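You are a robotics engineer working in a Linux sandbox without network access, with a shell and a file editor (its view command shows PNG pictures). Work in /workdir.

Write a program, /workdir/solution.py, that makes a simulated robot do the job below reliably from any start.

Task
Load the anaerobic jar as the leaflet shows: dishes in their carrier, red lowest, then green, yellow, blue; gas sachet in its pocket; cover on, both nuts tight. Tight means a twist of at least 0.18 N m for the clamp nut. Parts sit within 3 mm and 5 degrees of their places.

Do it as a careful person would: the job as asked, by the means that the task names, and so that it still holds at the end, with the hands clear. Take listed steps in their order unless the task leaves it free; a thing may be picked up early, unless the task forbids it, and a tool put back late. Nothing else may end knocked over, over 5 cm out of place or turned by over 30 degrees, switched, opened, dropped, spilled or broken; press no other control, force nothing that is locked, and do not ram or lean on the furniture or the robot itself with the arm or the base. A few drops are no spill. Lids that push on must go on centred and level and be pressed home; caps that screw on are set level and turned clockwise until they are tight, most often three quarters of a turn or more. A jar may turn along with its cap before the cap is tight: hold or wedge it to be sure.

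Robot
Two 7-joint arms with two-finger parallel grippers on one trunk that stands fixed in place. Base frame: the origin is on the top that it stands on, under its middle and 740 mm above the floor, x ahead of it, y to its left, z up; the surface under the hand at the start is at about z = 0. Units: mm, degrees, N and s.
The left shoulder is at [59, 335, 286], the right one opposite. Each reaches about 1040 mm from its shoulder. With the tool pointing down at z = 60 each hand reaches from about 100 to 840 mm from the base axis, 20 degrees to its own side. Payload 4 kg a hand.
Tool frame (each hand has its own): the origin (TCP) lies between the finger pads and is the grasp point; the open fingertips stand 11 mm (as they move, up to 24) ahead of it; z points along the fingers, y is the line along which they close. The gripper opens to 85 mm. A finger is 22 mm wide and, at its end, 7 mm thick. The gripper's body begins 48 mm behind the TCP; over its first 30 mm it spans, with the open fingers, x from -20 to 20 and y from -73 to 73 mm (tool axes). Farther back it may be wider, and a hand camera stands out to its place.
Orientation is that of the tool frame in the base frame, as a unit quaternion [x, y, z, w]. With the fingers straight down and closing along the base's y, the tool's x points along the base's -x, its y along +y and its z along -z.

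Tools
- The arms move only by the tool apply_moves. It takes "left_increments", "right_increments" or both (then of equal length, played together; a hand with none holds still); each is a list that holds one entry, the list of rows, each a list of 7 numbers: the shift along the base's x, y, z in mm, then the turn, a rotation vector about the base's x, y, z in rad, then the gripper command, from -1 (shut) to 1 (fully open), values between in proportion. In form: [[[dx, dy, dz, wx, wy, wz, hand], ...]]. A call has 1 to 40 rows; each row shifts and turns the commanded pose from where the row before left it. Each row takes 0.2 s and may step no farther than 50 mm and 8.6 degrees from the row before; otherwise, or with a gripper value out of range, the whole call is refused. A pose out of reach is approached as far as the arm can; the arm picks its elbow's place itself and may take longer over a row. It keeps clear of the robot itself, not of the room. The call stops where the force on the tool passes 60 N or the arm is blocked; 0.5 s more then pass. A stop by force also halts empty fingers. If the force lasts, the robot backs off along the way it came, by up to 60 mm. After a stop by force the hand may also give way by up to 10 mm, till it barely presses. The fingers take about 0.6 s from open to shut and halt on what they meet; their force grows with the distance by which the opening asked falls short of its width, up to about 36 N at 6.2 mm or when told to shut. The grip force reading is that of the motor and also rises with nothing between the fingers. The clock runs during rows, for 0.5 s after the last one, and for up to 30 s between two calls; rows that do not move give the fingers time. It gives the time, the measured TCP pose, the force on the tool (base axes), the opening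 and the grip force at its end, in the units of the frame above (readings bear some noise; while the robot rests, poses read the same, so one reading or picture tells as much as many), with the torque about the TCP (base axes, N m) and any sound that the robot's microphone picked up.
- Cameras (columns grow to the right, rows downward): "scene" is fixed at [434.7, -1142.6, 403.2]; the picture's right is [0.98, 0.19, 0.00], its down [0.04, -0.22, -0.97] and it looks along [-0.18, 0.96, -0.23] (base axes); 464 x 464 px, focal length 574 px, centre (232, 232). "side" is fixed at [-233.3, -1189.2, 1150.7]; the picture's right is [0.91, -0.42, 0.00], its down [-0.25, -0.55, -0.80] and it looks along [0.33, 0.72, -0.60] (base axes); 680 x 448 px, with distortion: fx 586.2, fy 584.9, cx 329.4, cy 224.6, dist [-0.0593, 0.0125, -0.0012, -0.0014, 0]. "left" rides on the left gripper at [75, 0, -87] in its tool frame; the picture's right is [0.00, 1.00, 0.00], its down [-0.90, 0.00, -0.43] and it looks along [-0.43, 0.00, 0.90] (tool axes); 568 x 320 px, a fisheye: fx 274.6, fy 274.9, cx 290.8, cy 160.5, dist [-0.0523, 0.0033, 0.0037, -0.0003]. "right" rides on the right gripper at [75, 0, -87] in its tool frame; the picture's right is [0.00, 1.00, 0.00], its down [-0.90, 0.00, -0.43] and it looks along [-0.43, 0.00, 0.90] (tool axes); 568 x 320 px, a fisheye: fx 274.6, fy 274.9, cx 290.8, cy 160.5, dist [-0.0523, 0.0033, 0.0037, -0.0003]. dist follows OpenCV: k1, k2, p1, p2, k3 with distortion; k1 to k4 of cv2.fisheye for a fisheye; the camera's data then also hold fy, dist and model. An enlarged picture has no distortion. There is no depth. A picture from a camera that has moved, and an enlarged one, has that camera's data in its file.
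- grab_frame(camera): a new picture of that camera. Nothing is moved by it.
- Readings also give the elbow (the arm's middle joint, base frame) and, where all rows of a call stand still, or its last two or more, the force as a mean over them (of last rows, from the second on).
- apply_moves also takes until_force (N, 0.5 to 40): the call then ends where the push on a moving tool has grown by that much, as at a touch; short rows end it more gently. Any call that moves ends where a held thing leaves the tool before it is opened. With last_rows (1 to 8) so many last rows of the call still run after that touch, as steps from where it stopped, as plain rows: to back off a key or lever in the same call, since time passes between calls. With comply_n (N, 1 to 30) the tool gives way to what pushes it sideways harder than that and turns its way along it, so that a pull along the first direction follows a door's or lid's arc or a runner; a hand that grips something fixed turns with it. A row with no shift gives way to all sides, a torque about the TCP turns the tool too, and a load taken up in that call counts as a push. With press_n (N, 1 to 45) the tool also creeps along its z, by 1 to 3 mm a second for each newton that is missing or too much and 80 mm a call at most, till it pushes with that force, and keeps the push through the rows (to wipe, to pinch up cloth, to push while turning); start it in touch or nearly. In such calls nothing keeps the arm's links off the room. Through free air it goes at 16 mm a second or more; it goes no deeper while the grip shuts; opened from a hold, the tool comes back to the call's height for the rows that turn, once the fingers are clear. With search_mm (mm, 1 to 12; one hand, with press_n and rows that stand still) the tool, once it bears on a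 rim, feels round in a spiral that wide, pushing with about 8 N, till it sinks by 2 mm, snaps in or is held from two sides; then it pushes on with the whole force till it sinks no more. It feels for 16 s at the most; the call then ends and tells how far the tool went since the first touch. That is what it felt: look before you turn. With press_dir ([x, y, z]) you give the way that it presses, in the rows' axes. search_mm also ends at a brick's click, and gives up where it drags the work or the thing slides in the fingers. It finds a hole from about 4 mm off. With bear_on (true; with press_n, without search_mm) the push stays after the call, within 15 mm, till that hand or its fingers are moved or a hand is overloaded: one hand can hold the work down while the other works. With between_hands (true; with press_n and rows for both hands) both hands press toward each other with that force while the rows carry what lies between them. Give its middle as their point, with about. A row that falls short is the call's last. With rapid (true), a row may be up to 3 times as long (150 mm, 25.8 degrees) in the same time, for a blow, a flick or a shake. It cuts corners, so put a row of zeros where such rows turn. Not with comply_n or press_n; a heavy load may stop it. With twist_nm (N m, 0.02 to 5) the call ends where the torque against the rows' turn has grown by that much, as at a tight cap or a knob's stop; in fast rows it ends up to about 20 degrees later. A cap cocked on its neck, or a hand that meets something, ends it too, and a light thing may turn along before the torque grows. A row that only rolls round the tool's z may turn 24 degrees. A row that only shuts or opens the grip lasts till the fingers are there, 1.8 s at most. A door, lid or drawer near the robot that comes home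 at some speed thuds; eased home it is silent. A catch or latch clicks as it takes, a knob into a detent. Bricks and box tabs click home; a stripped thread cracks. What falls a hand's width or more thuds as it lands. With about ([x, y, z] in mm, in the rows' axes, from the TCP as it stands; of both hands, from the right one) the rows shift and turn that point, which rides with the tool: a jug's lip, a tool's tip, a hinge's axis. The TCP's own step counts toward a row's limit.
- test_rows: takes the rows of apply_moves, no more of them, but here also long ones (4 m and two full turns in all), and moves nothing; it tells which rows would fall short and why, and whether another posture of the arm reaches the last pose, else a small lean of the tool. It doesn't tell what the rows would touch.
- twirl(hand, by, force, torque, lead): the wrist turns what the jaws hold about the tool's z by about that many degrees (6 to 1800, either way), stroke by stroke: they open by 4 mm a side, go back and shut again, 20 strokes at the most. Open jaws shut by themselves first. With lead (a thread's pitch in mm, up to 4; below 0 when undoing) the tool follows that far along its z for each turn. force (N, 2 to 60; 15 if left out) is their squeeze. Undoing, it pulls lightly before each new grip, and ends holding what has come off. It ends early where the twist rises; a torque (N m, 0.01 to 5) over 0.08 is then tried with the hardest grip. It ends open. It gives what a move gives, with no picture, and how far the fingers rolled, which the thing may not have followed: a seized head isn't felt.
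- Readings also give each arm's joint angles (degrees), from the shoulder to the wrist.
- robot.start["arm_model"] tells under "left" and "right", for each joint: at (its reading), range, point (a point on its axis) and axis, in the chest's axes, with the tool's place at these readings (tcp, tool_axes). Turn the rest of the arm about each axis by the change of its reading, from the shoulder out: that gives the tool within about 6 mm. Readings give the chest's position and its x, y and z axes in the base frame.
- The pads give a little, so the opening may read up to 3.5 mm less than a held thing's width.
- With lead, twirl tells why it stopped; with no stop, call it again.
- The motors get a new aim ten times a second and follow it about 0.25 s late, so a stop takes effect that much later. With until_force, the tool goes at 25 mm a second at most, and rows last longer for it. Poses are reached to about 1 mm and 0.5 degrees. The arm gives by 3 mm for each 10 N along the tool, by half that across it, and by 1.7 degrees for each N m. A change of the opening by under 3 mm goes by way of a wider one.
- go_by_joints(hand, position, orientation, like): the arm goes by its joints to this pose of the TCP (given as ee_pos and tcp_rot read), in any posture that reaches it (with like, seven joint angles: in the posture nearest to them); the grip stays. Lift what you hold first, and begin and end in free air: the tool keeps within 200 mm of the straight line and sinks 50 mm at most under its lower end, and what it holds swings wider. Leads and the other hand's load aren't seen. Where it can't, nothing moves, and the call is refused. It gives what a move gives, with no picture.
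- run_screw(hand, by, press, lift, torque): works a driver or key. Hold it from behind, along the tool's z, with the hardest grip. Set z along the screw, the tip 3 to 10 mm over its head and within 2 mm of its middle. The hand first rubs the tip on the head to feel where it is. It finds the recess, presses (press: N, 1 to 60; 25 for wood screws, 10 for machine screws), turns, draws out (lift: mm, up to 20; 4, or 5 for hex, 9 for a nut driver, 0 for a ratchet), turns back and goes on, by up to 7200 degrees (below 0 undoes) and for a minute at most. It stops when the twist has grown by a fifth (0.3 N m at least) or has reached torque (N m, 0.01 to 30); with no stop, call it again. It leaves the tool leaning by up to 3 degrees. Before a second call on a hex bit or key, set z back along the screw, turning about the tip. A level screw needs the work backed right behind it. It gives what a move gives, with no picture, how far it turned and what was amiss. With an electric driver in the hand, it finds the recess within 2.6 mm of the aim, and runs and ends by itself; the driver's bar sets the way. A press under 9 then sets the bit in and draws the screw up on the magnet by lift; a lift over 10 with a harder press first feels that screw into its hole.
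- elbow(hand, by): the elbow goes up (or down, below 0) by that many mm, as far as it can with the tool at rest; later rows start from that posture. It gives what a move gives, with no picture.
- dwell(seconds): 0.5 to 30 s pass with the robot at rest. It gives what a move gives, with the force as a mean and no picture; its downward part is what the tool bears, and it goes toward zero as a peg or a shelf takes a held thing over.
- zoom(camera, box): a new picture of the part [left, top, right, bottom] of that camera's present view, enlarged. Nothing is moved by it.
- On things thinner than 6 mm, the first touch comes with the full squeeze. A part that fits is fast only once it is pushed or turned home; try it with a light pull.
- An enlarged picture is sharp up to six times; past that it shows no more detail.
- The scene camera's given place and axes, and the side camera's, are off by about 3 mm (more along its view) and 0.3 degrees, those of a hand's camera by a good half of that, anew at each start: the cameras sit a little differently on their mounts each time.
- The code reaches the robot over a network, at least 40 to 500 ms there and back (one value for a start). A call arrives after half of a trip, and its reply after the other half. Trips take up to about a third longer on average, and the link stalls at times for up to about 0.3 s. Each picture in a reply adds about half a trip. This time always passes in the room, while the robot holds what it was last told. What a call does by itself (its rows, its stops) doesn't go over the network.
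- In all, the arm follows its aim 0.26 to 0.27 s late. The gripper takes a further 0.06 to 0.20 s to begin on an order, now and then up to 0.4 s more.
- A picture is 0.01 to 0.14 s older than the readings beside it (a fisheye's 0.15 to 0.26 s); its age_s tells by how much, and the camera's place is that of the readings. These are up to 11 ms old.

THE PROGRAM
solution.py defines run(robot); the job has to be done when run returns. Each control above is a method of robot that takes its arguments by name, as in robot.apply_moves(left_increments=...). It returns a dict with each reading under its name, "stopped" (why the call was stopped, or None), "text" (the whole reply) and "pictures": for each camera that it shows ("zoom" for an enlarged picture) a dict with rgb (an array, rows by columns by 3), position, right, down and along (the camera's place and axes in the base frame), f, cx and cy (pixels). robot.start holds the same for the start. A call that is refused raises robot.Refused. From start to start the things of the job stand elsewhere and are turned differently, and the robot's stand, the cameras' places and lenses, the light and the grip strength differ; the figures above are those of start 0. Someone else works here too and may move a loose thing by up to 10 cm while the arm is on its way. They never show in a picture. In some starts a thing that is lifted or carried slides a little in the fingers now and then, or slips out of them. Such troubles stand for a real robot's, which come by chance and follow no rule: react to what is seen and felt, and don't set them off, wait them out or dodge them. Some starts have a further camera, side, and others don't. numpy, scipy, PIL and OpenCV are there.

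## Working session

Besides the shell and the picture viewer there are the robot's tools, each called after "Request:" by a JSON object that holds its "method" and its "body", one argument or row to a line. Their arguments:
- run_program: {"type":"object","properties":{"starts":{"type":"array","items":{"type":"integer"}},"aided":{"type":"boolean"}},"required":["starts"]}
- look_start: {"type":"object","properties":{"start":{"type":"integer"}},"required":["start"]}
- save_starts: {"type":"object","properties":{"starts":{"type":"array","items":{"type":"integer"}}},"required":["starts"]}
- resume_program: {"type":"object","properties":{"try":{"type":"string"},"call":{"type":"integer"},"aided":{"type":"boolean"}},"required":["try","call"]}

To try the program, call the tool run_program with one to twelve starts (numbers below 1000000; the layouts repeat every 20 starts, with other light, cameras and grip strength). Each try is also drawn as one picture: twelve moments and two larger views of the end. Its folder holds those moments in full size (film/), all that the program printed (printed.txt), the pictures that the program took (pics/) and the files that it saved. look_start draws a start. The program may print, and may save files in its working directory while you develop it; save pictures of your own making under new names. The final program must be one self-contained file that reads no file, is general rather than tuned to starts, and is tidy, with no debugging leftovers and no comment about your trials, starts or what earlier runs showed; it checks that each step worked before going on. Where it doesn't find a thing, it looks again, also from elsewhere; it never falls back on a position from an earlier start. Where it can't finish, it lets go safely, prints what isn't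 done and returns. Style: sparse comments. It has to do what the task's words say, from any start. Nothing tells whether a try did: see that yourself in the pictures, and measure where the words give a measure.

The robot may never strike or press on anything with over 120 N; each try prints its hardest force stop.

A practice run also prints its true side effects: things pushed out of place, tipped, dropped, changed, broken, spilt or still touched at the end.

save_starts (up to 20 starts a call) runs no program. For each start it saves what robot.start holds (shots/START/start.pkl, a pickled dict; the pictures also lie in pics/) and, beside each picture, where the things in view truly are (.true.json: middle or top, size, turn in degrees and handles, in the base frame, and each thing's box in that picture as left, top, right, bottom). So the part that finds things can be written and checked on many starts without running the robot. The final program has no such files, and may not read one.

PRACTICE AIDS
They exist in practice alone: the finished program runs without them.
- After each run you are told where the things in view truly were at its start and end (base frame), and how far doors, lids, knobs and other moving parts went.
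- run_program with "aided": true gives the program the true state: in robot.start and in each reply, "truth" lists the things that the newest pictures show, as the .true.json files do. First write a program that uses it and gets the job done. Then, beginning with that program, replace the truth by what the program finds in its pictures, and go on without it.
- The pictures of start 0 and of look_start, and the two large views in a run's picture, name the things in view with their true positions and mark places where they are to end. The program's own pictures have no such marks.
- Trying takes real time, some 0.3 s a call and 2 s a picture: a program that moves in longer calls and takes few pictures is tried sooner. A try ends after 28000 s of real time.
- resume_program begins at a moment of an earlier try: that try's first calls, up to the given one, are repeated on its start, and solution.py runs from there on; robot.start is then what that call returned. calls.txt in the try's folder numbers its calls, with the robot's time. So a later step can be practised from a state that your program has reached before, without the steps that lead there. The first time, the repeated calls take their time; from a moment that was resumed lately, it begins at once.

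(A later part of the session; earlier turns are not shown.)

```bash
cd /workdir; grep -vE "guesses" runs/018_start43/log.txt | sed -n '/plan cover/,$p' | cut -c1-190 | head -150
```

```text
[84 154s] plan cover 1.0 ('right', 0)
[88 164s] right at [376.6, -325.8, 83.8, -145.81, 0.49] elbow off 41 q7 21.5
[89 164s] match cover pic 25 [378.03, -325.66, 0.0, 123.91, 0.0] share 0.65 [0.65, 0.64, 0.39, 0.21] was [376.28, -326.46, 0.0, 123.92, 0.0]
[89 164s]     truth [378.0, -325.0, 18.0] -56.0 0 [0.0, 36.0]
[92 169s] grip at [378.3, -326.8, 37.6, -145.92, 0.26] err [0.27, -1.14, -0.3] [0.18, -0.19, -0.17]
[93 171s] closed 28.2 [0.0, -0.9, 0.2] 41.7 [378.5, -327.3, 38.1, -145.81, 0.23]
[96 178s] right at [357.9, -104.7, 181.4, -81.73, 0.23] elbow off 84 q7 44.5
[97 178s] match jar pic 26 [347.71, -29.73, 0.0, -171.12, 0.0] share 0.68 [0.67, 0.68, 0.67, 0.2] was [347.82, -30.45, 0.0, -171.81, 0.0]
[97 178s]     truth [348.0, -30.0, 69.0] -172.0 0 [0.0, 138.0]
[99 181s] right at [348.5, -30.3, 189.1, -80.67, 0.34] elbow off 89 q7 36.0
[100 181s]     truth [348.0, -30.0, 169.0] 9.0 0 [151.0, 187.0]
[100 181s] in hand cover pic 27 moved [-0.83, -0.35, -1.04] [0.15, 0.11, 0.09] share 0.84
[102 184s]   lower 28.0 off [-0.76, -0.24, 27.54] [-0.36, -0.13, -0.08] [-0.4, 0.3, -2.3] 28.2
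[104 187s]   lower 22.5 off [0.34, -0.04, 23.04] [0.13, -0.09, 0.08] [0.0, -0.8, -1.7] 28.2
[105 189s]   lower 14.0 off [0.64, -0.44, 13.44] [0.21, -0.16, 0.08] [0.3, -1.2, -1.6] 28.2
[106 191s]   lower 4 off [0.54, -0.54, 3.74] [-0.11, -0.19, 0.08] [0.4, -2.1, -1.5] 28.2
[107 193s]    STOP apply_moves stopped in row 6 (right hand): the force on the tool changed by as much as was asked; the commanded pose now l
[107 193s]   lower -6 off [0.64, -0.14, 0.64] [-0.12, -0.03, 0.08] [0.4, -2.7, -1.2] 28.2
[107 193s] left cover 0.64
[111 198s] match jar pic 28 [348.42, -29.47, 0.0, -170.93, 0.0] share 0.68 [0.68, 0.68, 0.27, 0.27] was [347.71, -29.73, 0.0, -171.12, 0.0]
[111 198s]     truth [349.0, -30.0, 69.0] -171.0 0 [0.0, 138.0]
[111 198s] match cover pic 28 [348.43, -29.48, 118.0, -170.94, 0.0] share 0.7 [0.68, 0.7, 0.3, 0.25] was [348.42, -29.47, 118.0, -170.93, 0.0]
[111 198s]     truth [349.0, -29.0, 136.0] 9.0 0 [118.0, 154.0]
[111 198s] seated cover [-0.0, 0.01, 0.0, -0.0, 0.0]
[111 198s] plan first nut 0.89 ('right', 0)
[113 205s] right at [152.6, 69.3, 75.4, -134.46, 0.34] elbow off 62 q7 -48.9
[114 205s] match first nut pic 29 [152.97, 70.31, 0.0, -149.31, 0.0] share 0.97 [0.97, 0.97, 0.96, 0.32] was [153.08, 69.06, 0.0, -149.45, 0.0]
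[114 205s]     truth [154.0, 71.0, 9.0] 120.0 0 [0.0, 17.0]
[117 210s] grip at [152.6, 69.8, 30.8, -134.57, 0.34] err [-0.37, -0.51, 0.7] [0.32, 0.13, 0.26]
[118 212s] closed 25.5 [-0.6, -0.2, -0.2] 41.6 [152.7, 70.1, 30.5, -134.57, 0.26]
[121 219s] right at [296.4, -51.9, 300.9, -155.99, 0.26] elbow off 22 q7 -28.5
[122 219s] match jar pic 30 [348.29, -28.84, 0.0, -171.0, 0.0] share 0.98 [0.97, 0.98, 0.27, 0.97] was [348.42, -29.47, 0.0, -170.93, 0.0]
[122 219s]     truth [349.0, -30.0, 69.0] -171.0 0 [0.0, 138.0]
[124 222s] right at [208.4, -68.2, 198.5, -155.99, 0.16] elbow off 25 q7 -40.5
[125 222s] match stud pic 31 [266.29, -43.23, 127.0, -171.0, 0.0] share 0.7 [0.56, 0.65, 0.7, 0.64] was [266.31, -41.82, 127.0, -171.0, 0.0]
[127 229s] right at [265.4, -42.8, 187.5, -5.62, 0.41] elbow off 91 q7 100.5
[130 232s]     truth [265.0, -43.0, 168.0] -111.0 0 [160.0, 177.0]
[130 232s] in hand first nut pic 32 moved [0.61, -0.23, 0.04] [-0.0, 0.31, 0.66] share 1.0
[132 235s]   lower 19.0 off [-0.24, -0.68, 18.55] [-0.12, -0.31, 0.1] [0.5, -0.4, -1.0] 24.7
[137 242s]   lower 13.5 off [0.86, 0.62, 14.55] [0.36, 0.25, 0.1] [-0.1, -0.3, -0.9] 24.7
[138 244s]    STOP apply_moves stopped in row 7 (right hand): the force on the tool changed by as much as was asked; the commanded pose now l
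[138 244s]   lower 5.0 off [-0.14, -0.28, 6.75] [0.0, -0.2, -0.47] [0.7, 1.0, -0.3] 24.7
[138 244s] left first nut 6.75
[139 251s] first stroke [266.24, -42.71, 132.95, 99.09, 0.51] [-1.1, -2.0, 2.8] [0.01, -0.02, 0.03]
[143 257s] match first nut pic 33 [265.53, -43.18, 133.41, 93.06, 0.09] share 1.0 [1.0, 1.0, 1.0, 1.0] was [266.33, -43.63, 131.95, 99.35, 0.09]
[143 257s]     truth [266.0, -43.0, 142.0] 3.0 0 [133.0, 150.0]
[147 269s] screw 5.7 turned 239 [264.6, -43.6, 161.6, 107.82, 0.77] 24.1 [-2.2, 0.1, 0.1] [0.03, 0.17, 0.03]
[152 281s] screw 5.1 turned 239 [264.5, -43.4, 162.9, 107.5, 0.41] 25.6 [-0.4, -0.2, 0.1] [0.1, 0.03, -0.01]
[157 293s] screw 4.4 turned 240 [265.1, -42.4, 162.5, 107.25, 0.26] 25.5 [-3.1, -0.4, 0.8] [0.04, -0.06, -0.04]
[162 305s] screw 3.7 turned 239 [265.0, -42.4, 161.1, 106.67, 0.65] 24.1 [-5.3, 0.5, 0.1] [-0.05, 0.18, 0.02]
[167 317s] screw 3.1 turned 240 [262.5, -42.5, 159.8, 106.26, 0.34] 25.5 [-4.0, -0.6, 0.2] [0.02, 0.17, 0.02]
[172 330s] screw 2.4 turned 240 [264.4, -43.0, 158.8, 105.85, 0.72] 26.0 [-2.3, -0.5, -0.3] [0.07, 0.04, 0.02]
[177 342s] screw 1.7 turned 240 [265.8, -43.5, 159.6, 105.53, 0.41] 24.1 [-3.5, -0.2, -0.4] [0.09, 0.16, 0.01]
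[182 357s] screw 1.1 turned 239 [265.5, -41.8, 159.0, 105.6, 0.0] 25.6 [-3.8, -0.2, 3.2] [0.0, -0.09, 0.06]
[187 368s]    STOP apply_moves stopped in row 4 (right hand): the torque grew by the amount asked; the commanded pose is now the measured one
[187 368s] screw 1.0 turned 31 [266.0, -44.0, 157.2, -45.65, 0.11] 25.7 [0.2, -3.0, 0.7] [0.02, -0.01, -0.1]
[189 371s] plan second nut 0.89 ('right', 0)
[191 376s] right at [305.5, 102.1, 75.8, -30.02, 0.26] elbow off 320 q7 36.0
[194 381s] match second nut pic 34 [307.08, 101.39, 0.0, -44.84, 0.0] share 0.97 [0.97, 0.97, 0.3, 0.19] was [304.73, 101.21, 0.0, -45.13, 0.0]
[194 381s]     truth [307.0, 102.0, 9.0] -165.0 0 [0.0, 17.0]
[197 386s] grip at [307.2, 101.5, 29.7, -29.55, 0.16] err [0.12, 0.11, -0.4] [0.14, 0.08, -0.29]
[198 388s] closed 26.1 [0.3, 0.1, -0.2] 41.9 [307.1, 101.4, 29.7, -29.55, 0.16]
[201 396s] right at [296.4, -53.8, 299.1, -155.63, 0.11] elbow off 10 q7 -21.9
[202 396s] match jar pic 35 [347.75, -31.29, 0.0, -171.82, 0.0] share 0.75 [0.75, 0.75, 0.72, 0.73] was [348.29, -28.84, 0.0, -171.0, 0.0]
[202 396s]     truth [348.0, -31.0, 69.0] -172.0 0 [0.0, 138.0]
[204 400s] right at [370.9, -45.3, 197.2, -155.63, 0.11] elbow off 34 q7 -9.4
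[205 400s] match stud pic 36 [429.3, -19.89, 127.0, -171.82, 0.0] share 0.77 [0.77, 0.77, 0.73, 0.49] was [429.91, -19.48, 127.0, -171.82, 0.0]
[207 406s] right at [430.2, -19.2, 188.7, -20.04, 0.23] elbow off 36 q7 112.9
[208 406s]     truth [430.0, -19.0, 168.0] -156.0 0 [159.0, 176.0]
[208 406s] in hand second nut pic 37 moved [-0.06, -0.29, -0.27] [0.02, 0.23, 0.06] share 1.0
[210 409s]   lower 19.0 off [-0.38, 0.16, 18.27] [0.33, -0.06, -0.33] [0.4, 0.5, -0.6] 26.1
[215 416s]   lower 13.5 off [0.42, -0.14, 14.57] [-0.26, -0.08, 0.12] [0.4, -0.4, -0.5] 26.1
[216 418s]    STOP apply_moves stopped in row 6 (right hand): the force on the tool changed by as much as was asked; the commanded pose now l
[216 418s]   lower 5.0 off [1.02, -0.34, 7.17] [-0.14, -0.1, -0.33] [-0.3, 0.8, 0.1] 26.1
[216 418s] left second nut 7.17
[217 425s] first stroke [430.05, -19.78, 133.47, 84.47, 0.06] [4.3, -0.1, 2.5] [-0.08, 0.03, 0.03]
[221 431s] match second nut pic 38 [429.23, -20.15, 133.33, 84.26, 0.06] share 0.95 [0.95, 0.95, 0.95, 0.72] was [430.01, -19.93, 133.27, 84.3, 0.06]
[221 431s]     truth [430.0, -20.0, 142.0] -36.0 0 [133.0, 150.0]
[225 444s] screw 5.7 turned 241 [429.1, -20.2, 161.9, 98.76, 0.16] 24.4 [1.9, -0.2, -0.1] [0.06, -0.13, 0.03]
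[230 456s] screw 5.0 turned 240 [429.5, -19.1, 162.1, 98.6, 0.57] 25.0 [0.4, -2.2, 2.5] [0.03, -0.11, -0.04]
[235 469s] screw 4.3 turned 240 [429.5, -19.6, 161.0, 98.44, 0.34] 25.8 [4.1, 0.5, 0.0] [-0.03, -0.1, 0.01]
[240 481s] screw 3.7 turned 241 [428.7, -20.2, 160.3, 98.11, 0.62] 24.3 [3.0, -0.9, -0.1] [0.08, -0.05, 0.02]
[245 494s] screw 3.0 turned 240 [429.3, -20.3, 160.3, 98.11, 0.34] 25.6 [1.9, 0.5, 0.8] [0.03, -0.15, -0.02]
[250 506s] screw 2.3 turned 240 [428.1, -19.6, 158.6, 98.03, 0.47] 25.8 [1.4, 0.7, -0.8] [0.01, 0.07, -0.02]
[255 518s] screw 1.7 turned 240 [429.3, -18.7, 158.8, 97.87, 0.11] 24.0 [2.5, 0.0, -0.3] [0.17, -0.02, 0.0]
[260 532s]    STOP apply_moves stopped in row 20 (right hand): the torque grew by the amount asked; the commanded pose is now the measured on
[260 532s] screw 1.0 turned 223 [429.7, -19.8, 157.7, 114.08, 0.23] 25.5 [0.8, 2.4, 0.2] [-0.02, 0.12, -0.02]
[264 539s] right at [355.0, -49.7, 299.7, 114.08, 0.36] elbow off 41 q7 -116.6
[265 539s] match jar pic 39 [347.57, -31.95, 0.0, -171.17, 0.0] share 0.83 [0.83, 0.83, 0.5, 0.5] was [347.75, -31.29, 0.0, -171.82, 0.0]
[265 539s]     truth [347.0, -32.0, 69.0] -171.0 0 [0.0, 138.0]
[265 539s] pair_hands [0.89, 0.87, 0.82]
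[265 539s] pair left [264.76, -46.04, 157.1, 60.0, 0.0] [410.24, -42.35, 153.15, 158.82, 35.0]
[269 551s] left at [264.3, -45.5, 193.1, 59.9, 0.0] elbow off 16 q7 63.6
[271 553s] match first nut pic 40 [265.2, -43.93, 127.47, -51.69, 0.0] share 0.97 [0.97, 0.97, 0.96, 0.24] was [264.76, -46.04, 128.0, -60.82, 0.0]
[271 553s]     truth [265.0, -44.0, 136.0] -142.0 0 [128.0, 145.0]
[274 562s]    STOP apply_moves stopped in row 5 (right hand): the force on the tool changed by as much as was asked; the commanded pose now l
[275 564s] hold [409.9, -42.2, 153.8, 158.97, 35.17] [-0.34, 0.15, 0.65] [-2.2, -2.5, 14.2]
[280 571s]    STOP apply_moves stopped in row 2 (left hand): the torque grew by the amount asked; the commanded pose is now the measured one
[280 571s] screw 0.5 turned 1 [265.6, -43.9, 157.1, 81.89, 0.32] 26.1 [0.8, -1.4, -0.2] [0.04, 0.0, -0.22]
[281 572s]    STOP apply_moves stopped in row 2 (left hand): the torque grew by the amount asked; the commanded pose is now the measured one
[281 572s] screw 0.5 turned 2 [265.7, -43.6, 157.1, 80.59, 0.16] 25.3 [-0.5, 0.6, 0.4] [-0.01, 0.14, -0.32]
[282 574s] screw 0.4 turned 14 [265.9, -43.9, 157.1, 66.17, 0.26] 24.5 [0.2, 1.2, 0.3] [0.05, 0.09, 0.05]
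[283 575s]    STOP apply_moves stopped in row 3 (left hand): the torque grew by the amount asked; the commanded pose is now the measured one
[283 575s] screw 0.4 turned 2 [265.4, -44.5, 157.2, 63.76, 0.26] 24.2 [0.1, -0.5, 0.0] [0.05, -0.04, -0.36]
[284 577s]    STOP apply_moves stopped in row 2 (left hand): the torque grew by the amount asked; the commanded pose is now the measured one
[284 577s] screw 0.4 turned 1 [265.4, -44.5, 157.2, 62.67, 0.16] 24.2 [0.2, -0.5, 0.1] [-0.09, 0.08, -0.32]
[285 578s]    STOP apply_moves stopped in row 2 (left hand): the torque grew by the amount asked; the commanded pose is now the measured one
[285 578s] screw 0.4 turned 1 [265.5, -44.4, 157.2, 61.85, 0.11] 24.2 [1.3, 0.2, 0.4] [-0.04, 0.03, -0.28]
[286 579s]    STOP apply_moves stopped in row 2 (left hand): the torque grew by the amount asked; the commanded pose is now the measured one
[286 579s] screw 0.4 turned 1 [265.5, -44.5, 157.2, 60.67, 0.11] 24.2 [0.1, -0.1, 0.3] [-0.06, -0.11, -0.23]
[287 580s]    STOP apply_moves stopped in row 2 (left hand): the torque grew by the amount asked; the commanded pose is now the measured one
[287 580s] screw 0.4 turned 1 [265.5, -44.5, 157.2, 59.84, 0.11] 24.2 [-0.1, -0.9, -0.6] [-0.11, -0.15, -0.2]
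[288 582s]    STOP apply_moves stopped in row 2 (left hand): the torque grew by the amount asked; the commanded pose is now the measured one
[288 582s] screw 0.4 turned 1 [265.5, -44.5, 157.2, 58.67, 0.11] 24.2 [1.4, -0.8, 0.2] [0.01, -0.11, -0.27]
[289 583s]    STOP apply_moves stopped in row 2 (left hand): the torque grew by the amount asked; the commanded pose is now the measured one
[289 583s] screw 0.4 turned 1 [265.4, -44.5, 157.2, 57.64, 0.11] 24.2 [0.6, -0.5, 0.5] [0.01, -0.03, -0.37]
[290 584s]    STOP apply_moves stopped in row 2 (left hand): the torque grew by the amount asked; the commanded pose is now the measured one
[290 584s] screw 0.4 turned 1 [265.5, -44.4, 157.2, 56.72, 0.11] 24.2 [0.1, -0.5, 0.1] [-0.02, -0.07, -0.3]
[291 586s]    STOP apply_moves stopped in row 2 (left hand): the torque grew by the amount asked; the commanded pose is now the measured one
[291 586s] screw 0.4 turned 1 [265.6, -44.2, 157.2, 55.69, 0.11] 24.2 [0.6, -0.9, 0.3] [-0.08, 0.04, -0.17]
[292 587s]    STOP apply_moves stopped in row 2 (left hand): the torque grew by the amount asked; the commanded pose is now the measured one
[292 587s] screw 0.4 turned 1 [265.5, -44.4, 157.2, 54.92, 0.23] 24.2 [-0.6, -0.6, 0.4] [0.06, 0.01, -0.32]
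[293 588s]    STOP apply_moves stopped in row 2 (left hand): the torque grew by the amount asked; the commanded pose is now the measured one
[293 588s] screw 0.4 turned 1 [265.5, -44.4, 157.2, 54.41, 0.23] 24.2 [-0.1, -0.1, 0.7] [0.07, -0.1, -0.2]
[294 589s]    STOP apply_moves stopped in row 2 (left hand): the torque grew by the amount asked; the commanded pose is now the measured one
[294 589s] screw 0.4 turned 1 [265.5, -44.3, 157.2, 53.49, 0.11] 24.2 [0.2, 0.3, 1.1] [0.03, 0.04, -0.41]
[295 590s]    STOP apply_moves stopped in row 2 (left hand): the torque grew by the amount asked; the commanded pose is now the measured one
[295 590s] screw 0.4 turned 1 [265.6, -44.2, 157.2, 52.72, 0.23] 24.2 [0.6, 0.3, -0.2] [-0.01, 0.03, -0.14]
[296 592s]    STOP apply_moves stopped in row 2 (left hand): the torque grew by the amount asked; the commanded pose is now the measured one
[296 592s] screw 0.4 turned 1 [265.5, -44.4, 157.2, 51.95, 0.23] 24.2 [-0.3, 0.9, 0.0] [0.06, -0.02, -0.29]
[301 599s]    STOP apply_moves stopped in row 2 (left hand): the torque grew by the amount asked; the commanded pose is now the measured one
[301 599s] screw 0.4 turned 0 [265.8, -44.3, 157.8, 81.4, 0.16] 25.7 [1.9, -1.4, 0.9] [0.02, 0.15, -0.13]
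[302 600s]    STOP apply_moves stopped in row 2 (left hand): the torque grew by the amount asked; the commanded pose is now the measured one
[302 600s] screw 0.4 turned 0 [265.8, -44.1, 157.8, 81.24, 0.16] 25.7 [0.9, -0.5, 0.1] [0.05, 0.15, -0.14]
[303 601s]    STOP apply_moves stopped in row 2 (left hand): the torque grew by the amount asked; the commanded pose is now the measured one
[303 601s] screw 0.4 turned 1 [265.8, -44.2, 157.7, 80.51, 0.16] 25.7 [0.5, -0.8, 1.0] [-0.05, -0.03, -0.22]
[304 602s]    STOP apply_moves stopped in row 2 (left hand): the torque grew by the amount asked; the commanded pose is now the measured one
[304 602s] screw 0.4 turned 0 [265.8, -44.2, 157.7, 80.18, 0.16] 25.7 [1.3, -1.0, 0.8] [0.03, 0.04, -0.13]
[305 604s]    STOP apply_moves stopped in row 2 (left hand): the torque grew by the amount asked; the commanded pose is now the measured one
[305 604s] screw 0.4 turned 0 [265.9, -43.9, 157.7, 79.86, 0.16] 25.7 [0.8, 0.2, 1.0] [0.02, -0.07, -0.19]
[306 605s]    STOP apply_moves stopped in row 2 (left hand): the torque grew by the amount asked; the commanded pose is now the measured one
[306 605s] screw 0.4 turned 0 [265.9, -43.9, 157.7, 79.45, 0.26] 26.0 [0.8, -0.2, -0.4] [0.0, 0.05, -0.24]
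[307 606s]    STOP apply_moves stopped in row 2 (left hand): the torque grew by the amount asked; the commanded pose is now the measured one
[307 606s] screw 0.4 turned 1 [265.9, -44.1, 157.7, 78.97, 0.16] 26.0 [1.5, 0.4, -0.7] [-0.09, -0.16, -0.22]
[308 608s]    STOP apply_moves stopped in row 2 (left hand): the torque grew by the amount asked; the commanded pose is now the measured one
[308 608s] screw 0.4 turned 1 [265.9, -44.1, 157.6, 78.07, 0.11] 26.0 [0.6, 0.5, 0.5] [-0.01, 0.03, -0.24]
[309 609s]    STOP apply_moves stopped in row 2 (left hand): the torque grew by the amount asked; the commanded pose is now the measured one
[309 609s] screw 0.4 turned 1 [265.9, -44.1, 157.6, 77.34, 0.11] 26.0 [0.6, -0.2, 0.0] [0.01, -0.06, -0.31]
[310 610s]    STOP apply_moves stopped in row 2 (left hand): the torque grew by the amount asked; the commanded pose is now the measured one
[310 610s] screw 0.4 turned 1 [265.9, -44.1, 157.6, 76.76, 0.16] 26.0 [-0.8, -0.7, -0.3] [0.02, 0.14, -0.26]
```

View /workdir/runs/018_start43/film.png

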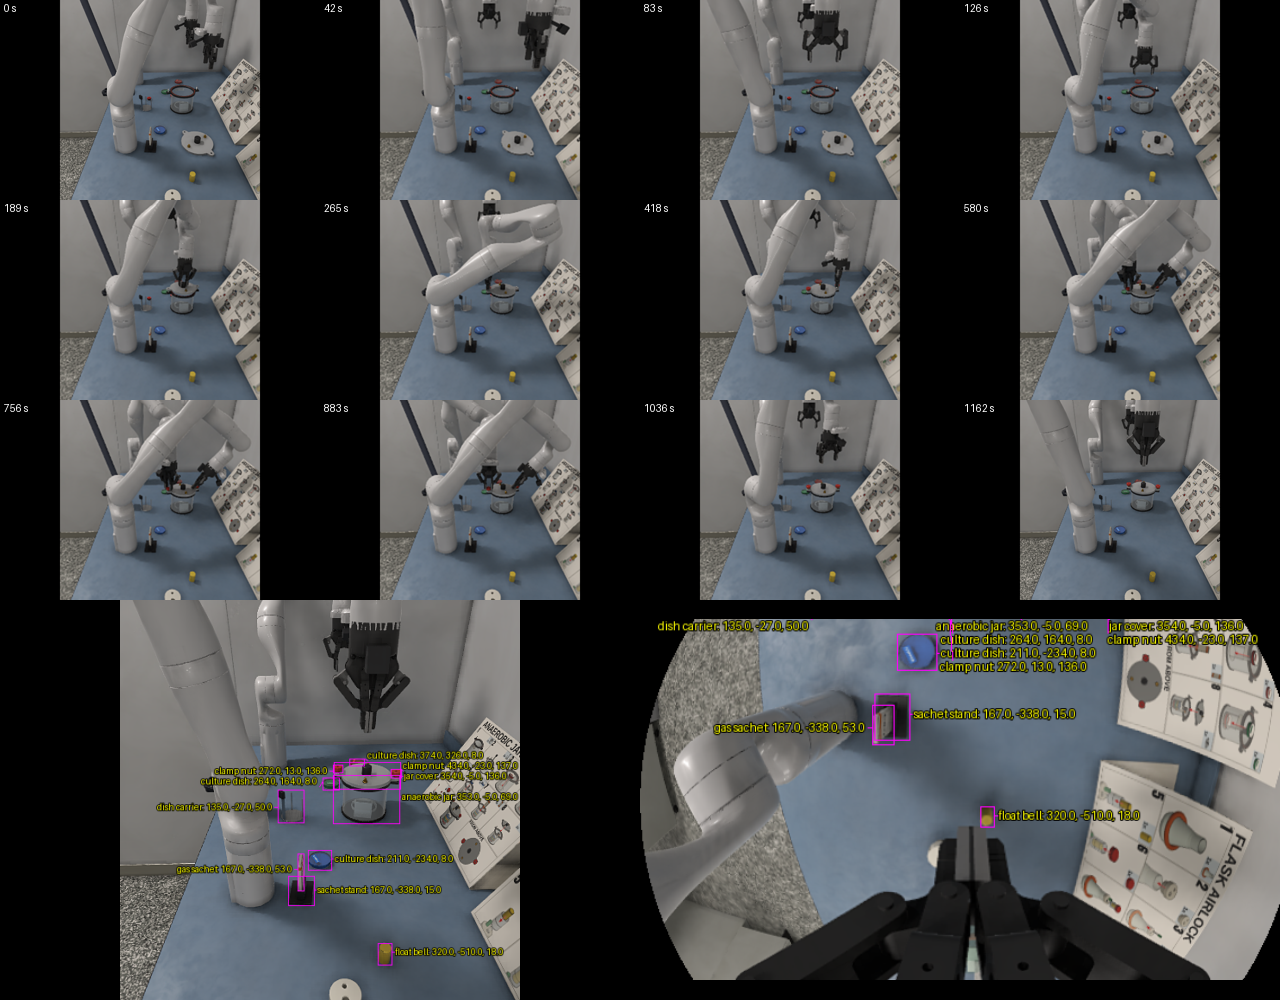

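```bash
cd /workdir; grep -vE "guesses" runs/018_start43/log.txt | sed -n '/^\[310 /,$p' | grep -vE "STOP.*torque|screw .* turned [0-2] " | cut -c1-250 | head -90; grep "screw" runs/018_start43/log.txt | sed -n '50,240p' | awk '{print $NF}' | tr -d ']' | tr '\n' ' '
```

```text
[316 619s] screw 0.3 turned 14 [266.4, -43.5, 157.5, 55.69, 0.26] 24.4 [-0.3, -0.9, -0.3] [0.01, -0.01, 0.0]
[317 620s] screw 0.3 turned 3 [266.2, -43.8, 157.5, 52.98, 0.16] 24.1 [0.0, -0.9, 0.2] [0.04, 0.05, -0.4]
[336 645s] screw 0.2 turned 14 [266.4, -43.5, 157.3, 56.97, 0.26] 24.4 [0.9, 0.5, 1.2] [-0.01, 0.02, -0.06]
[337 646s] screw 0.2 turned 4 [266.3, -43.7, 157.3, 53.23, 0.26] 24.1 [0.3, -0.9, -0.2] [0.11, 0.05, -0.31]
[356 670s] screw 0.2 turned 3 [265.8, -44.2, 156.6, 68.97, 0.23] 25.6 [0.3, 0.0, -1.5] [0.0, 0.03, -0.36]
[357 673s] screw 0.1 turned 14 [266.1, -43.8, 156.6, 55.13, 0.26] 24.0 [-0.7, -0.3, 0.7] [-0.04, 0.04, 0.17]
Trying again: the first nut does not get tight.
[383 711s] right at [365.9, -39.4, 299.6, 158.8, 0.26] elbow off 19 q7 -67.0
[384 711s] match jar pic 41 [348.08, -30.86, 0.0, -170.45, 0.0] share 0.89 [0.89, 0.89, 0.61, 0.51] was [347.57, -31.95, 0.0, -171.17, 0.0]
[384 711s]     truth [348.0, -31.0, 69.0] -171.0 0 [0.0, 138.0]
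[384 711s] pair_hands [0.89, 0.87, 0.81]
[384 711s] pair left [265.87, -43.88, 157.1, 60.0, 0.0] [410.87, -40.48, 153.15, 159.55, 35.0]
[388 722s] left at [266.4, -44.6, 192.1, 60.0, 0.16] elbow off 53 q7 71.9
[390 724s] match first nut pic 42 [265.91, -44.1, 127.66, 31.86, 0.0] share 0.94 [0.94, 0.94, 0.94, 0.17] was [265.87, -43.88, 127.1, 55.36, 0.0]
[390 724s]     truth [266.0, -44.0, 136.0] -148.0 0 [128.0, 145.0]
[393 733s]    STOP apply_moves stopped in row 6 (right hand): the force on the tool changed by as much as was asked; the commanded pose now l
[394 735s] hold [411.2, -40.9, 153.9, 159.31, 35.26] [0.33, -0.42, 0.75] [-3.4, -2.9, 15.0]
[402 747s] screw 0.6 turned 14 [266.8, -44.3, 157.4, 58.0, 0.23] 24.2 [1.5, -0.1, -0.8] [-0.01, 0.05, -0.09]
[403 748s] screw 0.6 turned 3 [266.4, -44.7, 157.2, 54.92, 0.26] 24.0 [0.7, -0.8, 0.5] [0.03, -0.06, -0.36]
[431 785s] screw 0.5 turned 14 [267.2, -43.4, 158.0, 51.18, 0.47] 24.7 [-0.5, -0.8, -0.8] [0.05, 0.09, 0.02]
[432 786s] screw 0.5 turned 3 [267.3, -43.4, 158.0, 48.41, 0.47] 24.1 [0.3, 0.5, -0.1] [-0.03, -0.06, -0.28]
[451 811s] screw 0.5 turned 3 [266.3, -43.8, 157.4, 63.76, 0.36] 25.6 [0.1, -1.3, 0.5] [-0.02, 0.02, -0.47]
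[452 814s] screw 0.4 turned 14 [266.1, -44.0, 157.5, 49.8, 0.47] 24.2 [0.0, -1.2, -0.7] [0.03, 0.06, 0.06]
[453 815s] screw 0.4 turned 3 [265.7, -44.8, 157.6, 47.54, 0.32] 23.9 [-1.1, -1.1, 0.4] [0.11, 0.04, -0.34]
[474 843s] screw 0.3 turned 14 [265.5, -44.7, 157.5, 49.03, 0.36] 24.5 [-0.6, 0.0, -0.6] [0.05, -0.04, -0.03]
[475 844s] screw 0.3 turned 3 [266.0, -44.1, 157.7, 46.52, 0.34] 24.1 [0.3, 1.1, -0.7] [0.02, -0.07, -0.36]
[483 858s] screw 0.3 turned 14 [266.7, -44.7, 157.5, 90.89, 0.47] 23.8 [-0.3, 0.0, 0.5] [-0.07, 0.13, -0.27]
[565 961s] screw 0.2 turned 15 [258.6, -46.9, 158.9, 59.33, 1.42] 19.4 [-8.7, -0.8, 2.6] [0.04, 0.2, 0.02]
[566 962s]    STOP apply_moves stopped in row 3 (left hand): the held thing left the tool; the commanded pose is now the measured one
[566 962s] screw 0.2 turned 8 [263.6, -46.4, 158.2, 50.93, 1.02] 0.1 [-0.5, -0.8, 0.5] [-0.04, -0.02, 0.03]
Trying again: the fingers did not close on the first nut.
[577 984s]    STOP apply_moves stopped in row 19 (left hand): the arm was blocked (upper arm on something outside); the commanded pose is now
Trying again: the left arm was stopped: stopped in row 19 (left hand): the arm was blocked (upper arm on something outside); the commanded pose is now the measured one.
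[579 986s] left at [315.5, 329.7, 399.8, 89.68, 0.0] elbow off 161 q7 62.1
[584 996s] left at [404.5, 349.4, 399.9, 179.77, 0.26] elbow off 4 q7 5.4
[587 1000s] left at [426.3, 119.4, 399.2, 179.89, 0.16] elbow off 4 q7 -28.0
[590 1004s] left at [424.3, 249.8, 400.8, -89.68, 0.36] elbow off 15 q7 -98.9
[595 1014s] right at [315.5, -329.9, 399.9, -89.92, 0.36] elbow off 18 q7 88.6
[598 1018s] right at [404.8, -350.9, 399.5, -180.0, 0.57] elbow off 6 q7 4.1
[601 1022s] right at [425.4, -119.8, 400.4, -180.0, 0.11] elbow off 9 q7 -30.6
[604 1027s] right at [424.0, -249.0, 399.9, 90.16, 0.26] elbow off 5 q7 -100.4
[607 1034s] right at [365.1, -36.2, 299.5, 120.0, 0.26] elbow off 9 q7 -104.6
[608 1034s] match jar pic 51 [351.0, -19.97, 0.0, -179.61, 0.0] share 0.83 [0.81, 0.82, 0.83, 0.58] was [354.0, -18.0, 0.0, 0.0, 0.0]
[608 1034s]     truth [351.0, -20.0, 69.0] -180.0 0 [0.0, 138.0]
[610 1038s] right at [361.0, -37.0, 299.5, 120.0, 0.26] elbow off 11 q7 -104.9
[611 1038s] match jar pic 52 [351.3, -20.1, 0.0, -179.54, 0.0] share 0.83 [0.83, 0.83, 0.5, 0.51] was [351.0, -19.97, 0.0, -179.61, 0.0]
[611 1038s]     truth [351.0, -20.0, 69.0] -180.0 0 [0.0, 138.0]
[611 1038s] pair_hands [0.89, 0.85, 0.86]
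[611 1038s] pair left [268.08, -20.19, 157.1, 60.0, 0.0] [413.6, -32.56, 153.15, -179.54, 35.0]
[615 1050s] left at [266.8, -19.4, 191.5, 59.84, 0.11] elbow off 11 q7 64.8
[617 1052s] match first nut pic 53 [267.87, -20.34, 127.58, 37.91, 0.0] share 1.0 [1.0, 1.0, 1.0, 0.35] was [268.08, -20.19, 127.16, 26.84, 0.0]
[617 1052s]     truth [268.0, -20.0, 136.0] -172.0 0 [128.0, 145.0]
[620 1060s]    STOP apply_moves stopped in row 5 (right hand): the force on the tool changed by as much as was asked; the commanded pose now l
[621 1062s] hold [414.3, -32.3, 153.8, -179.38, 35.17] [0.7, 0.26, 0.65] [-1.5, -2.6, 13.7]
[626 1069s] screw 0.6 turned 7 [268.0, -20.8, 157.4, 75.94, 0.26] 24.0 [1.1, 0.9, 0.9] [-0.01, -0.07, -0.34]
[657 1109s] screw 0.5 turned 14 [267.8, -20.8, 158.9, 76.19, 0.26] 24.2 [-4.4, -0.7, 0.5] [0.0, 0.01, 0.1]
[658 1111s] screw 0.5 turned 5 [266.8, -20.1, 158.3, 71.04, 0.41] 24.0 [-0.7, -0.6, -1.2] [-0.07, -0.15, -0.28]
[669 1125s] screw 0.4 turned 7 [269.8, -22.8, 157.8, 88.54, 0.46] 21.8 [4.4, -6.5, 0.0] [-0.09, -0.07, -0.01]
[670 1126s] screw 0.4 turned 6 [268.1, -21.7, 157.7, 81.89, 0.16] 20.5 [0.3, -4.5, 3.3] [-0.06, -0.04, 0.17]
[671 1128s]    STOP apply_moves stopped in row 2 (left hand): the held thing left the tool; the commanded pose is now the measured one
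[671 1128s] screw 0.4 turned 6 [266.2, -20.6, 157.2, 76.03, 0.0] 0.0 [-0.5, -0.1, 0.0] [-0.02, 0.0, 0.02]
[672 1129s] screw 0.4 turned 7 [266.3, -21.4, 158.1, 68.9, 0.11] 0.0 [0.2, -0.3, 0.4] [0.0, -0.03, 0.0]
[673 1131s] screw 0.4 turned 7 [266.3, -21.1, 157.9, 61.85, 0.26] 0.0 [0.7, -0.5, 0.9] [0.0, 0.02, 0.03]
[674 1132s] screw 0.3 turned 7 [265.4, -20.5, 157.7, 55.03, 0.26] 0.0 [-0.7, -2.8, -0.4] [-0.06, 0.02, -0.01]
[675 1133s] screw 0.3 turned 7 [265.1, -20.4, 157.5, 48.05, 0.11] 0.0 [-1.4, -3.0, -0.8] [-0.03, 0.04, 0.03]
[676 1135s] screw 0.3 turned 7 [265.4, -21.2, 157.1, 40.86, 0.26] 0.0 [-0.8, -0.6, 0.2] [-0.02, 0.0, -0.01]
[677 1136s] screw 0.3 turned 7 [265.6, -21.0, 157.2, 34.08, 0.26] 0.0 [-2.5, -0.9, 0.7] [-0.01, 0.02, 0.01]
Trying again: the fingers did not close on the first nut.
[686 1152s]    STOP apply_moves stopped in row 17 (left hand): the arm was blocked (upper arm on something outside); the commanded pose is now
While clearing away: the left arm was stopped: stopped in row 17 (left hand): the arm was blocked (upper arm on something outside); the commanded pose is now the measured one.
[689 1155s]    STOP apply_moves stopped in row 3 (left hand): the arm was blocked (upper arm on something outside); the commanded pose is now 
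While clearing away: the left arm was stopped: stopped in row 3 (left hand): the arm was blocked (upper arm on something outside); the commanded pose is now the measured one.
[691 1157s]    STOP apply_moves stopped in row 3 (left hand): the arm was blocked (upper arm on something outside); the commanded pose is now 
While clearing away: the left arm was stopped: stopped in row 3 (left hand): the arm was blocked (upper arm on something outside); the commanded pose is now the measured one.
Not done: the first nut is not tight; the second nut is not tight.
0.0 -0.4 -0.23 -0.2 -0.22 -0.23 -0.27 -0.11 -0.21 -0.15 -0.3 -0.24 -0.28 -0.35 -0.33 -0.38 -0.06 -0.31 -0.21 -0.19 -0.16 -0.15 -0.2 -0.23 -0.23 -0.25 -0.28 -0.29 -0.26 -0.32 -0.34 -0.27 -0.36 0.17 -0.3 -0.19 -0.22 -0.27 -0.29 -0.25 -0.16 -0.19 -0.28 -0.25 -0.36 -0.34 -0.31 -0.35 -0.44 -0.3 -0.41 -0.46 -0.09 -0.36 -0.22 -0.3 -0.27 -0.29 -0.29 -0.13 -0.13 -0.21 -0.25 -0.26 -0.24 -0.15 -0.17 -0.15 -0.22 -0.26 -0.28 -0.32 -0.34 -0.36 -0.31 -0.26 -0.37 0.02 -0.28 -0.2 -0.1 -0.11 -0.13 -0.21 -0.27 -0.24 -0.26 -0.3 -0.21 -0.32 -0.33 -0.34 -0.41 -0.47 0.06 -0.34 -0.1 -0.18 -0.21 -0.21 -0.24 -0.21 -0.2 -0.14 -0.27 -0.24 -0.28 -0.32 -0.2 -0.32 -0.24 -0.36 -0.03 -0.36 -0.2 -0.19 -0.13 -0.27 -0.13 -0.25 -0.15 -0.18 -0.18 -0.12 -0.21 -0.2 -0.12 -0.12 -0.18 -0.13 -0.19 -0.17 -0.15 -0.17 0.01 -0.04 -0.03 -0.07 0.08 -0.13 -0.04 -0.06 0.0 -0.04 -0.04 -0.03 0.09 -0.09 -0.09 -0.09 -0.01 -0.06 -0.06 -0.05 -0.1 -0.07 -0.07 -0.05 -0.1 -0.05 0.0 -0.08 -0.09 -0.06 -0.12 0.01 -0.04 -0.07 -0.02 -0.01 -0.01 -0.02 0.07 -0.04 0.05 -0.09 -0.16 -0.04 -0.13 -0.09 -0.12 -0.17 -0.1 -0.19 -0.23 -0.25 -0.28 0.02 0.03 -0.34 -0.25 
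```

```bash
cd /workdir; ls runs; grep -l "  step" runs/*/log.txt; grep -hE "step|turned|twirl|shut" $(grep -l "  step" runs/*/log.txt | tail -1) | cut -c1-150 | tail -32; sed -n '/^\[566 /,/^\[579/p' runs/018_start43/log.txt | cut -c1-200; sed -n 560,580p runs/018_start43/calls.txt | tr '\n' ';'
```

```text
002_start0
003_start0
004_start0
005_start0
006_start0
007_start0
007_start14
008_start0
008_start14
009_start3
010_start3
011_start3
012_start3
013_start20
013_start21
013_start22
013_start23
013_start25
013_start26
013_start27
013_start32
013_start33
013_start34
014_start15
015_start41
016_start42
017_start42
018_start43
runs/012_start3/log.txt
[4 760s] shut [429.9, -18.5, 164.6, -7.0, 0.26] q7 -175.5 23.9 [-0.2, 0.0, 0.2] [0.01, -0.03, -0.02] {'right_mean force': [0.3, -0.34, -0.07], "right 
[5 763s] turned [430.2, -19.0, 164.7, -15.17, 0.41] q7 -175.4 23.9 [2.3, 2.5, 0.5] [-0.03, -0.05, 0.03] {"right joints allow a turn about the tool's z
[9 770s] shut [429.3, -18.9, 164.1, -165.64, 0.16] q7 -37.4 25.7 [0.5, -2.2, 1.8] [0.0, 0.0, -0.02] {'right_mean force': [0.26, -0.96, 0.98], "right j
[10 774s] turned [430.7, -17.4, 165.1, -15.06, 0.47] q7 -175.5 25.7 [5.7, 1.8, 0.7] [-0.06, -0.13, 0.03] {"right joints allow a turn about the tool's 
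[14 782s] shut [429.1, -17.2, 163.9, -165.63, 0.62] q7 -37.1 25.7 [0.0, 2.8, 0.3] [0.05, -0.02, -0.02] {'right_mean force': [-0.02, 1.57, -0.08], "rig
[15 786s] turned [431.1, -18.2, 164.5, -15.29, 0.58] q7 -175.7 25.7 [5.8, 1.4, 1.4] [0.02, -0.05, 0.01] {"right joints allow a turn about the tool's z
[19 794s] shut [429.1, -18.0, 163.1, -165.41, 0.32] q7 -37.0 24.3 [1.1, 0.3, 0.3] [0.03, 0.03, 0.01] {'right_mean force': [0.06, 0.62, 0.32], "right j
[20 798s] turned [430.1, -18.2, 164.2, -15.29, 0.57] q7 -175.6 24.3 [5.7, 0.8, 0.7] [0.03, -0.15, 0.01] {"right joints allow a turn about the tool's z
[24 806s] shut [429.4, -17.4, 161.6, -165.41, 0.36] q7 -36.8 25.7 [1.9, 2.1, -0.4] [0.03, -0.11, 0.03] {'right_mean force': [0.68, 1.27, 0.05], "right
[25 810s] turned [429.7, -18.2, 162.2, -15.29, 0.34] q7 -175.5 25.7 [5.0, 1.0, 0.4] [0.0, -0.15, 0.01] {"right joints allow a turn about the tool's z 
[29 818s] shut [429.6, -17.6, 161.7, -165.52, 0.36] q7 -36.8 25.8 [2.2, 1.6, 0.1] [0.09, 0.0, 0.0] {'right_mean force': [1.0, 0.97, -0.07], "right joi
[30 819s]   step [429.7, -18.1, 161.7, 179.54, 0.49] q7 -49.4 25.8 [2.1, -1.1, -0.1] [0.03, -0.04, 0.04] {'right_mean force': [2.35, -0.29, 0.11], "ri
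[31 821s]   step [429.7, -18.3, 161.7, 164.6, 0.41] q7 -62.0 25.8 [3.0, 1.5, -1.0] [-0.09, -0.04, -0.04] {'right_mean force': [2.88, 1.29, 0.12], "rig
[32 823s]   step [429.2, -18.3, 162.0, 149.73, 0.26] q7 -75.0 25.8 [3.3, -0.4, -0.2] [-0.07, -0.02, 0.05] {'right_mean force': [4.14, 0.46, -0.24], "r
[33 825s]   step [429.8, -18.6, 161.6, 134.61, 0.16] q7 -87.7 25.8 [3.7, 0.0, -0.4] [-0.06, 0.0, 0.02] {'right_mean force': [2.88, -0.43, 0.18], "righ
[34 827s]   step [429.5, -18.4, 162.0, 119.74, 0.11] q7 -100.5 25.8 [3.5, 0.6, 0.8] [-0.05, -0.02, -0.07] {'right_mean force': [3.21, -0.15, -0.21], "
[35 828s]   step [429.7, -18.3, 161.8, 104.54, 0.11] q7 -113.5 25.8 [3.8, 0.7, 0.7] [-0.06, 0.02, 0.03] {'right_mean force': [3.4, 0.48, 0.12], "right
[36 830s]   step [429.4, -18.3, 162.1, 89.68, 0.26] q7 -126.3 25.8 [4.0, 0.6, -0.4] [0.0, 0.02, 0.04] {'right_mean force': [3.66, -0.13, 0.17], "right
[37 832s]   step [429.6, -18.2, 162.0, 74.72, 0.23] q7 -139.1 25.8 [3.8, -0.2, 0.7] [0.0, 0.11, 0.05] {'right_mean force': [3.56, -0.31, 0.3], "right 
[38 834s]   step [430.2, -18.4, 161.6, 59.75, 0.34] q7 -151.8 25.8 [3.1, 0.0, -0.4] [-0.02, -0.01, 0.1] {'right_mean force': [3.84, -0.46, -0.12], "ri
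[39 836s]   step [429.6, -19.1, 161.4, 44.56, 0.62] q7 -166.0 24.1 [3.1, -1.0, -0.3] [-0.07, -0.01, 0.11] {'right_mean force': [2.66, -0.99, 0.19], "r
[40 838s]   step [429.4, -19.2, 161.3, 29.66, 0.58] q7 -173.1 24.1 [3.2, -1.2, -0.6] [0.02, 0.01, 0.15] {'right_mean force': [2.73, -1.95, 0.12], "rig
[41 840s]   step [429.1, -20.1, 161.3, 14.82, 0.51] q7 -175.2 24.1 [1.5, -3.3, 1.6] [-0.06, 0.01, 0.24] {'right_mean force': [0.78, -3.77, 0.76], "rig
[42 842s]   step [427.3, -20.8, 161.9, -0.12, 0.83] q7 -175.3 24.1 [-2.2, -6.0, -0.1] [-0.26, 0.13, 0.4] {'right_mean force': [-2.2, -5.82, 2.07], "ri
[44 865s]    STOP twirl the twist at the wrist rose to the torque asked for
[44 865s] twirl [427.5, -22.3, 161.2, 177.25, 0.49] q7 -25.0 36.8 [-0.4, -0.6, 0.4] [0.01, 0.01, -0.01] {'right_mean force': [-0.09, -0.3, 0.28]}
[566 962s]    STOP apply_moves stopped in row 3 (left hand): the held thing left the tool; the commanded pose is now the measured one
[566 962s] screw 0.2 turned 8 [263.6, -46.4, 158.2, 50.93, 1.02] 0.1 [-0.5, -0.8, 0.5] [-0.04, -0.02, 0.03]
Trying again: the fingers did not close on the first nut.
[577 984s]    STOP apply_moves stopped in row 19 (left hand): the arm was blocked (upper arm on something outside); the commanded pose is now
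Trying again: the left arm was stopped: stopped in row 19 (left hand): the arm was blocked (upper arm on something outside); the commanded pose is now the measured one.
[579 986s] left at [315.5, 329.7, 399.8, 89.68, 0.0] elbow off 161 q7 62.1
560 953.8 s apply_moves;561 955.1 s apply_moves;562 956.3 s apply_moves;563 957.6 s apply_moves;564 958.8 s apply_moves;565 960.6 s apply_moves;566 962.4 s apply_moves;567 963.9 s apply_moves;568 965.2 s apply_moves;569 966.3 s apply_moves;570 967.9 s apply_moves;571 969.4 s apply_moves;572 971.1 s apply_moves;573 972.8 s apply_moves;574 973.3 s test_rows;575 978.6 s apply_moves;576 979.0 s test_rows;577 983.6 s apply_moves;578 984.1 s test_rows;579 986.4 s apply_moves;580 989.4 s elbow;
```

```bash
cd /workdir; ls runs/018_start43/film; grep -E "^\[(67[8-9]|68[0-9]|69[0-9]) " runs/018_start43/log.txt | cut -c1-330; python3 - <<'EOF'
from PIL import Image
import glob
fs=sorted(glob.glob('/workdir/runs/018_start43/film/*.png'))
print(fs[-4:])
ims=[Image.open(f).convert('RGB') for f in (fs[-1],fs[-2],'/workdir/shots/3/pics/000_side.png' ) if __import__('os').path.exists(f)]
W=sum(i.size[0] for i in ims); M=Image.new('RGB',(W,max(i.size[1] for i in ims))); x=0
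for i in ims: M.paste(i,(x,0)); x+=i.size[0]
M.save('/workdir/pics/m.png')
EOF
ls shots/3 shots/3/pics; cat runs/01[3-8]*/log.txt | grep -o "elbow off [0-9]*" | awk '{print int($3/30)*30}' | sort -n | uniq -c
```

```text
00_0s.png
01_42s.png
02_83s.png
03_126s.png
04_189s.png
05_265s.png
06_418s.png
07_580s.png
08_756s.png
09_883s.png
10_1036s.png
11_1162s.png
[686 1152s]    STOP apply_moves stopped in row 17 (left hand): the arm was blocked (upper arm on something outside); the commanded pose is now
[689 1155s]    STOP apply_moves stopped in row 3 (left hand): the arm was blocked (upper arm on something outside); the commanded pose is now 
[691 1157s]    STOP apply_moves stopped in row 3 (left hand): the arm was blocked (upper arm on something outside); the commanded pose is now 
['/workdir/runs/018_start43/film/08_756s.png', '/workdir/runs/018_start43/film/09_883s.png', '/workdir/runs/018_start43/film/10_1036s.png', '/workdir/runs/018_start43/film/11_1162s.png']
shots/3:
pics
start.pkl

shots/3/pics:
000_left.json
000_left.png
000_left.true.json
000_right.json
000_right.png
000_right.true.json
000_scene.json
000_scene.png
000_scene.true.json
000_side.json
000_side.png
000_side.true.json
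    283 0
     80 30
     49 60
     14 90
      3 120
      3 150
      3 180
      2 210
      1 240
      1 300
```

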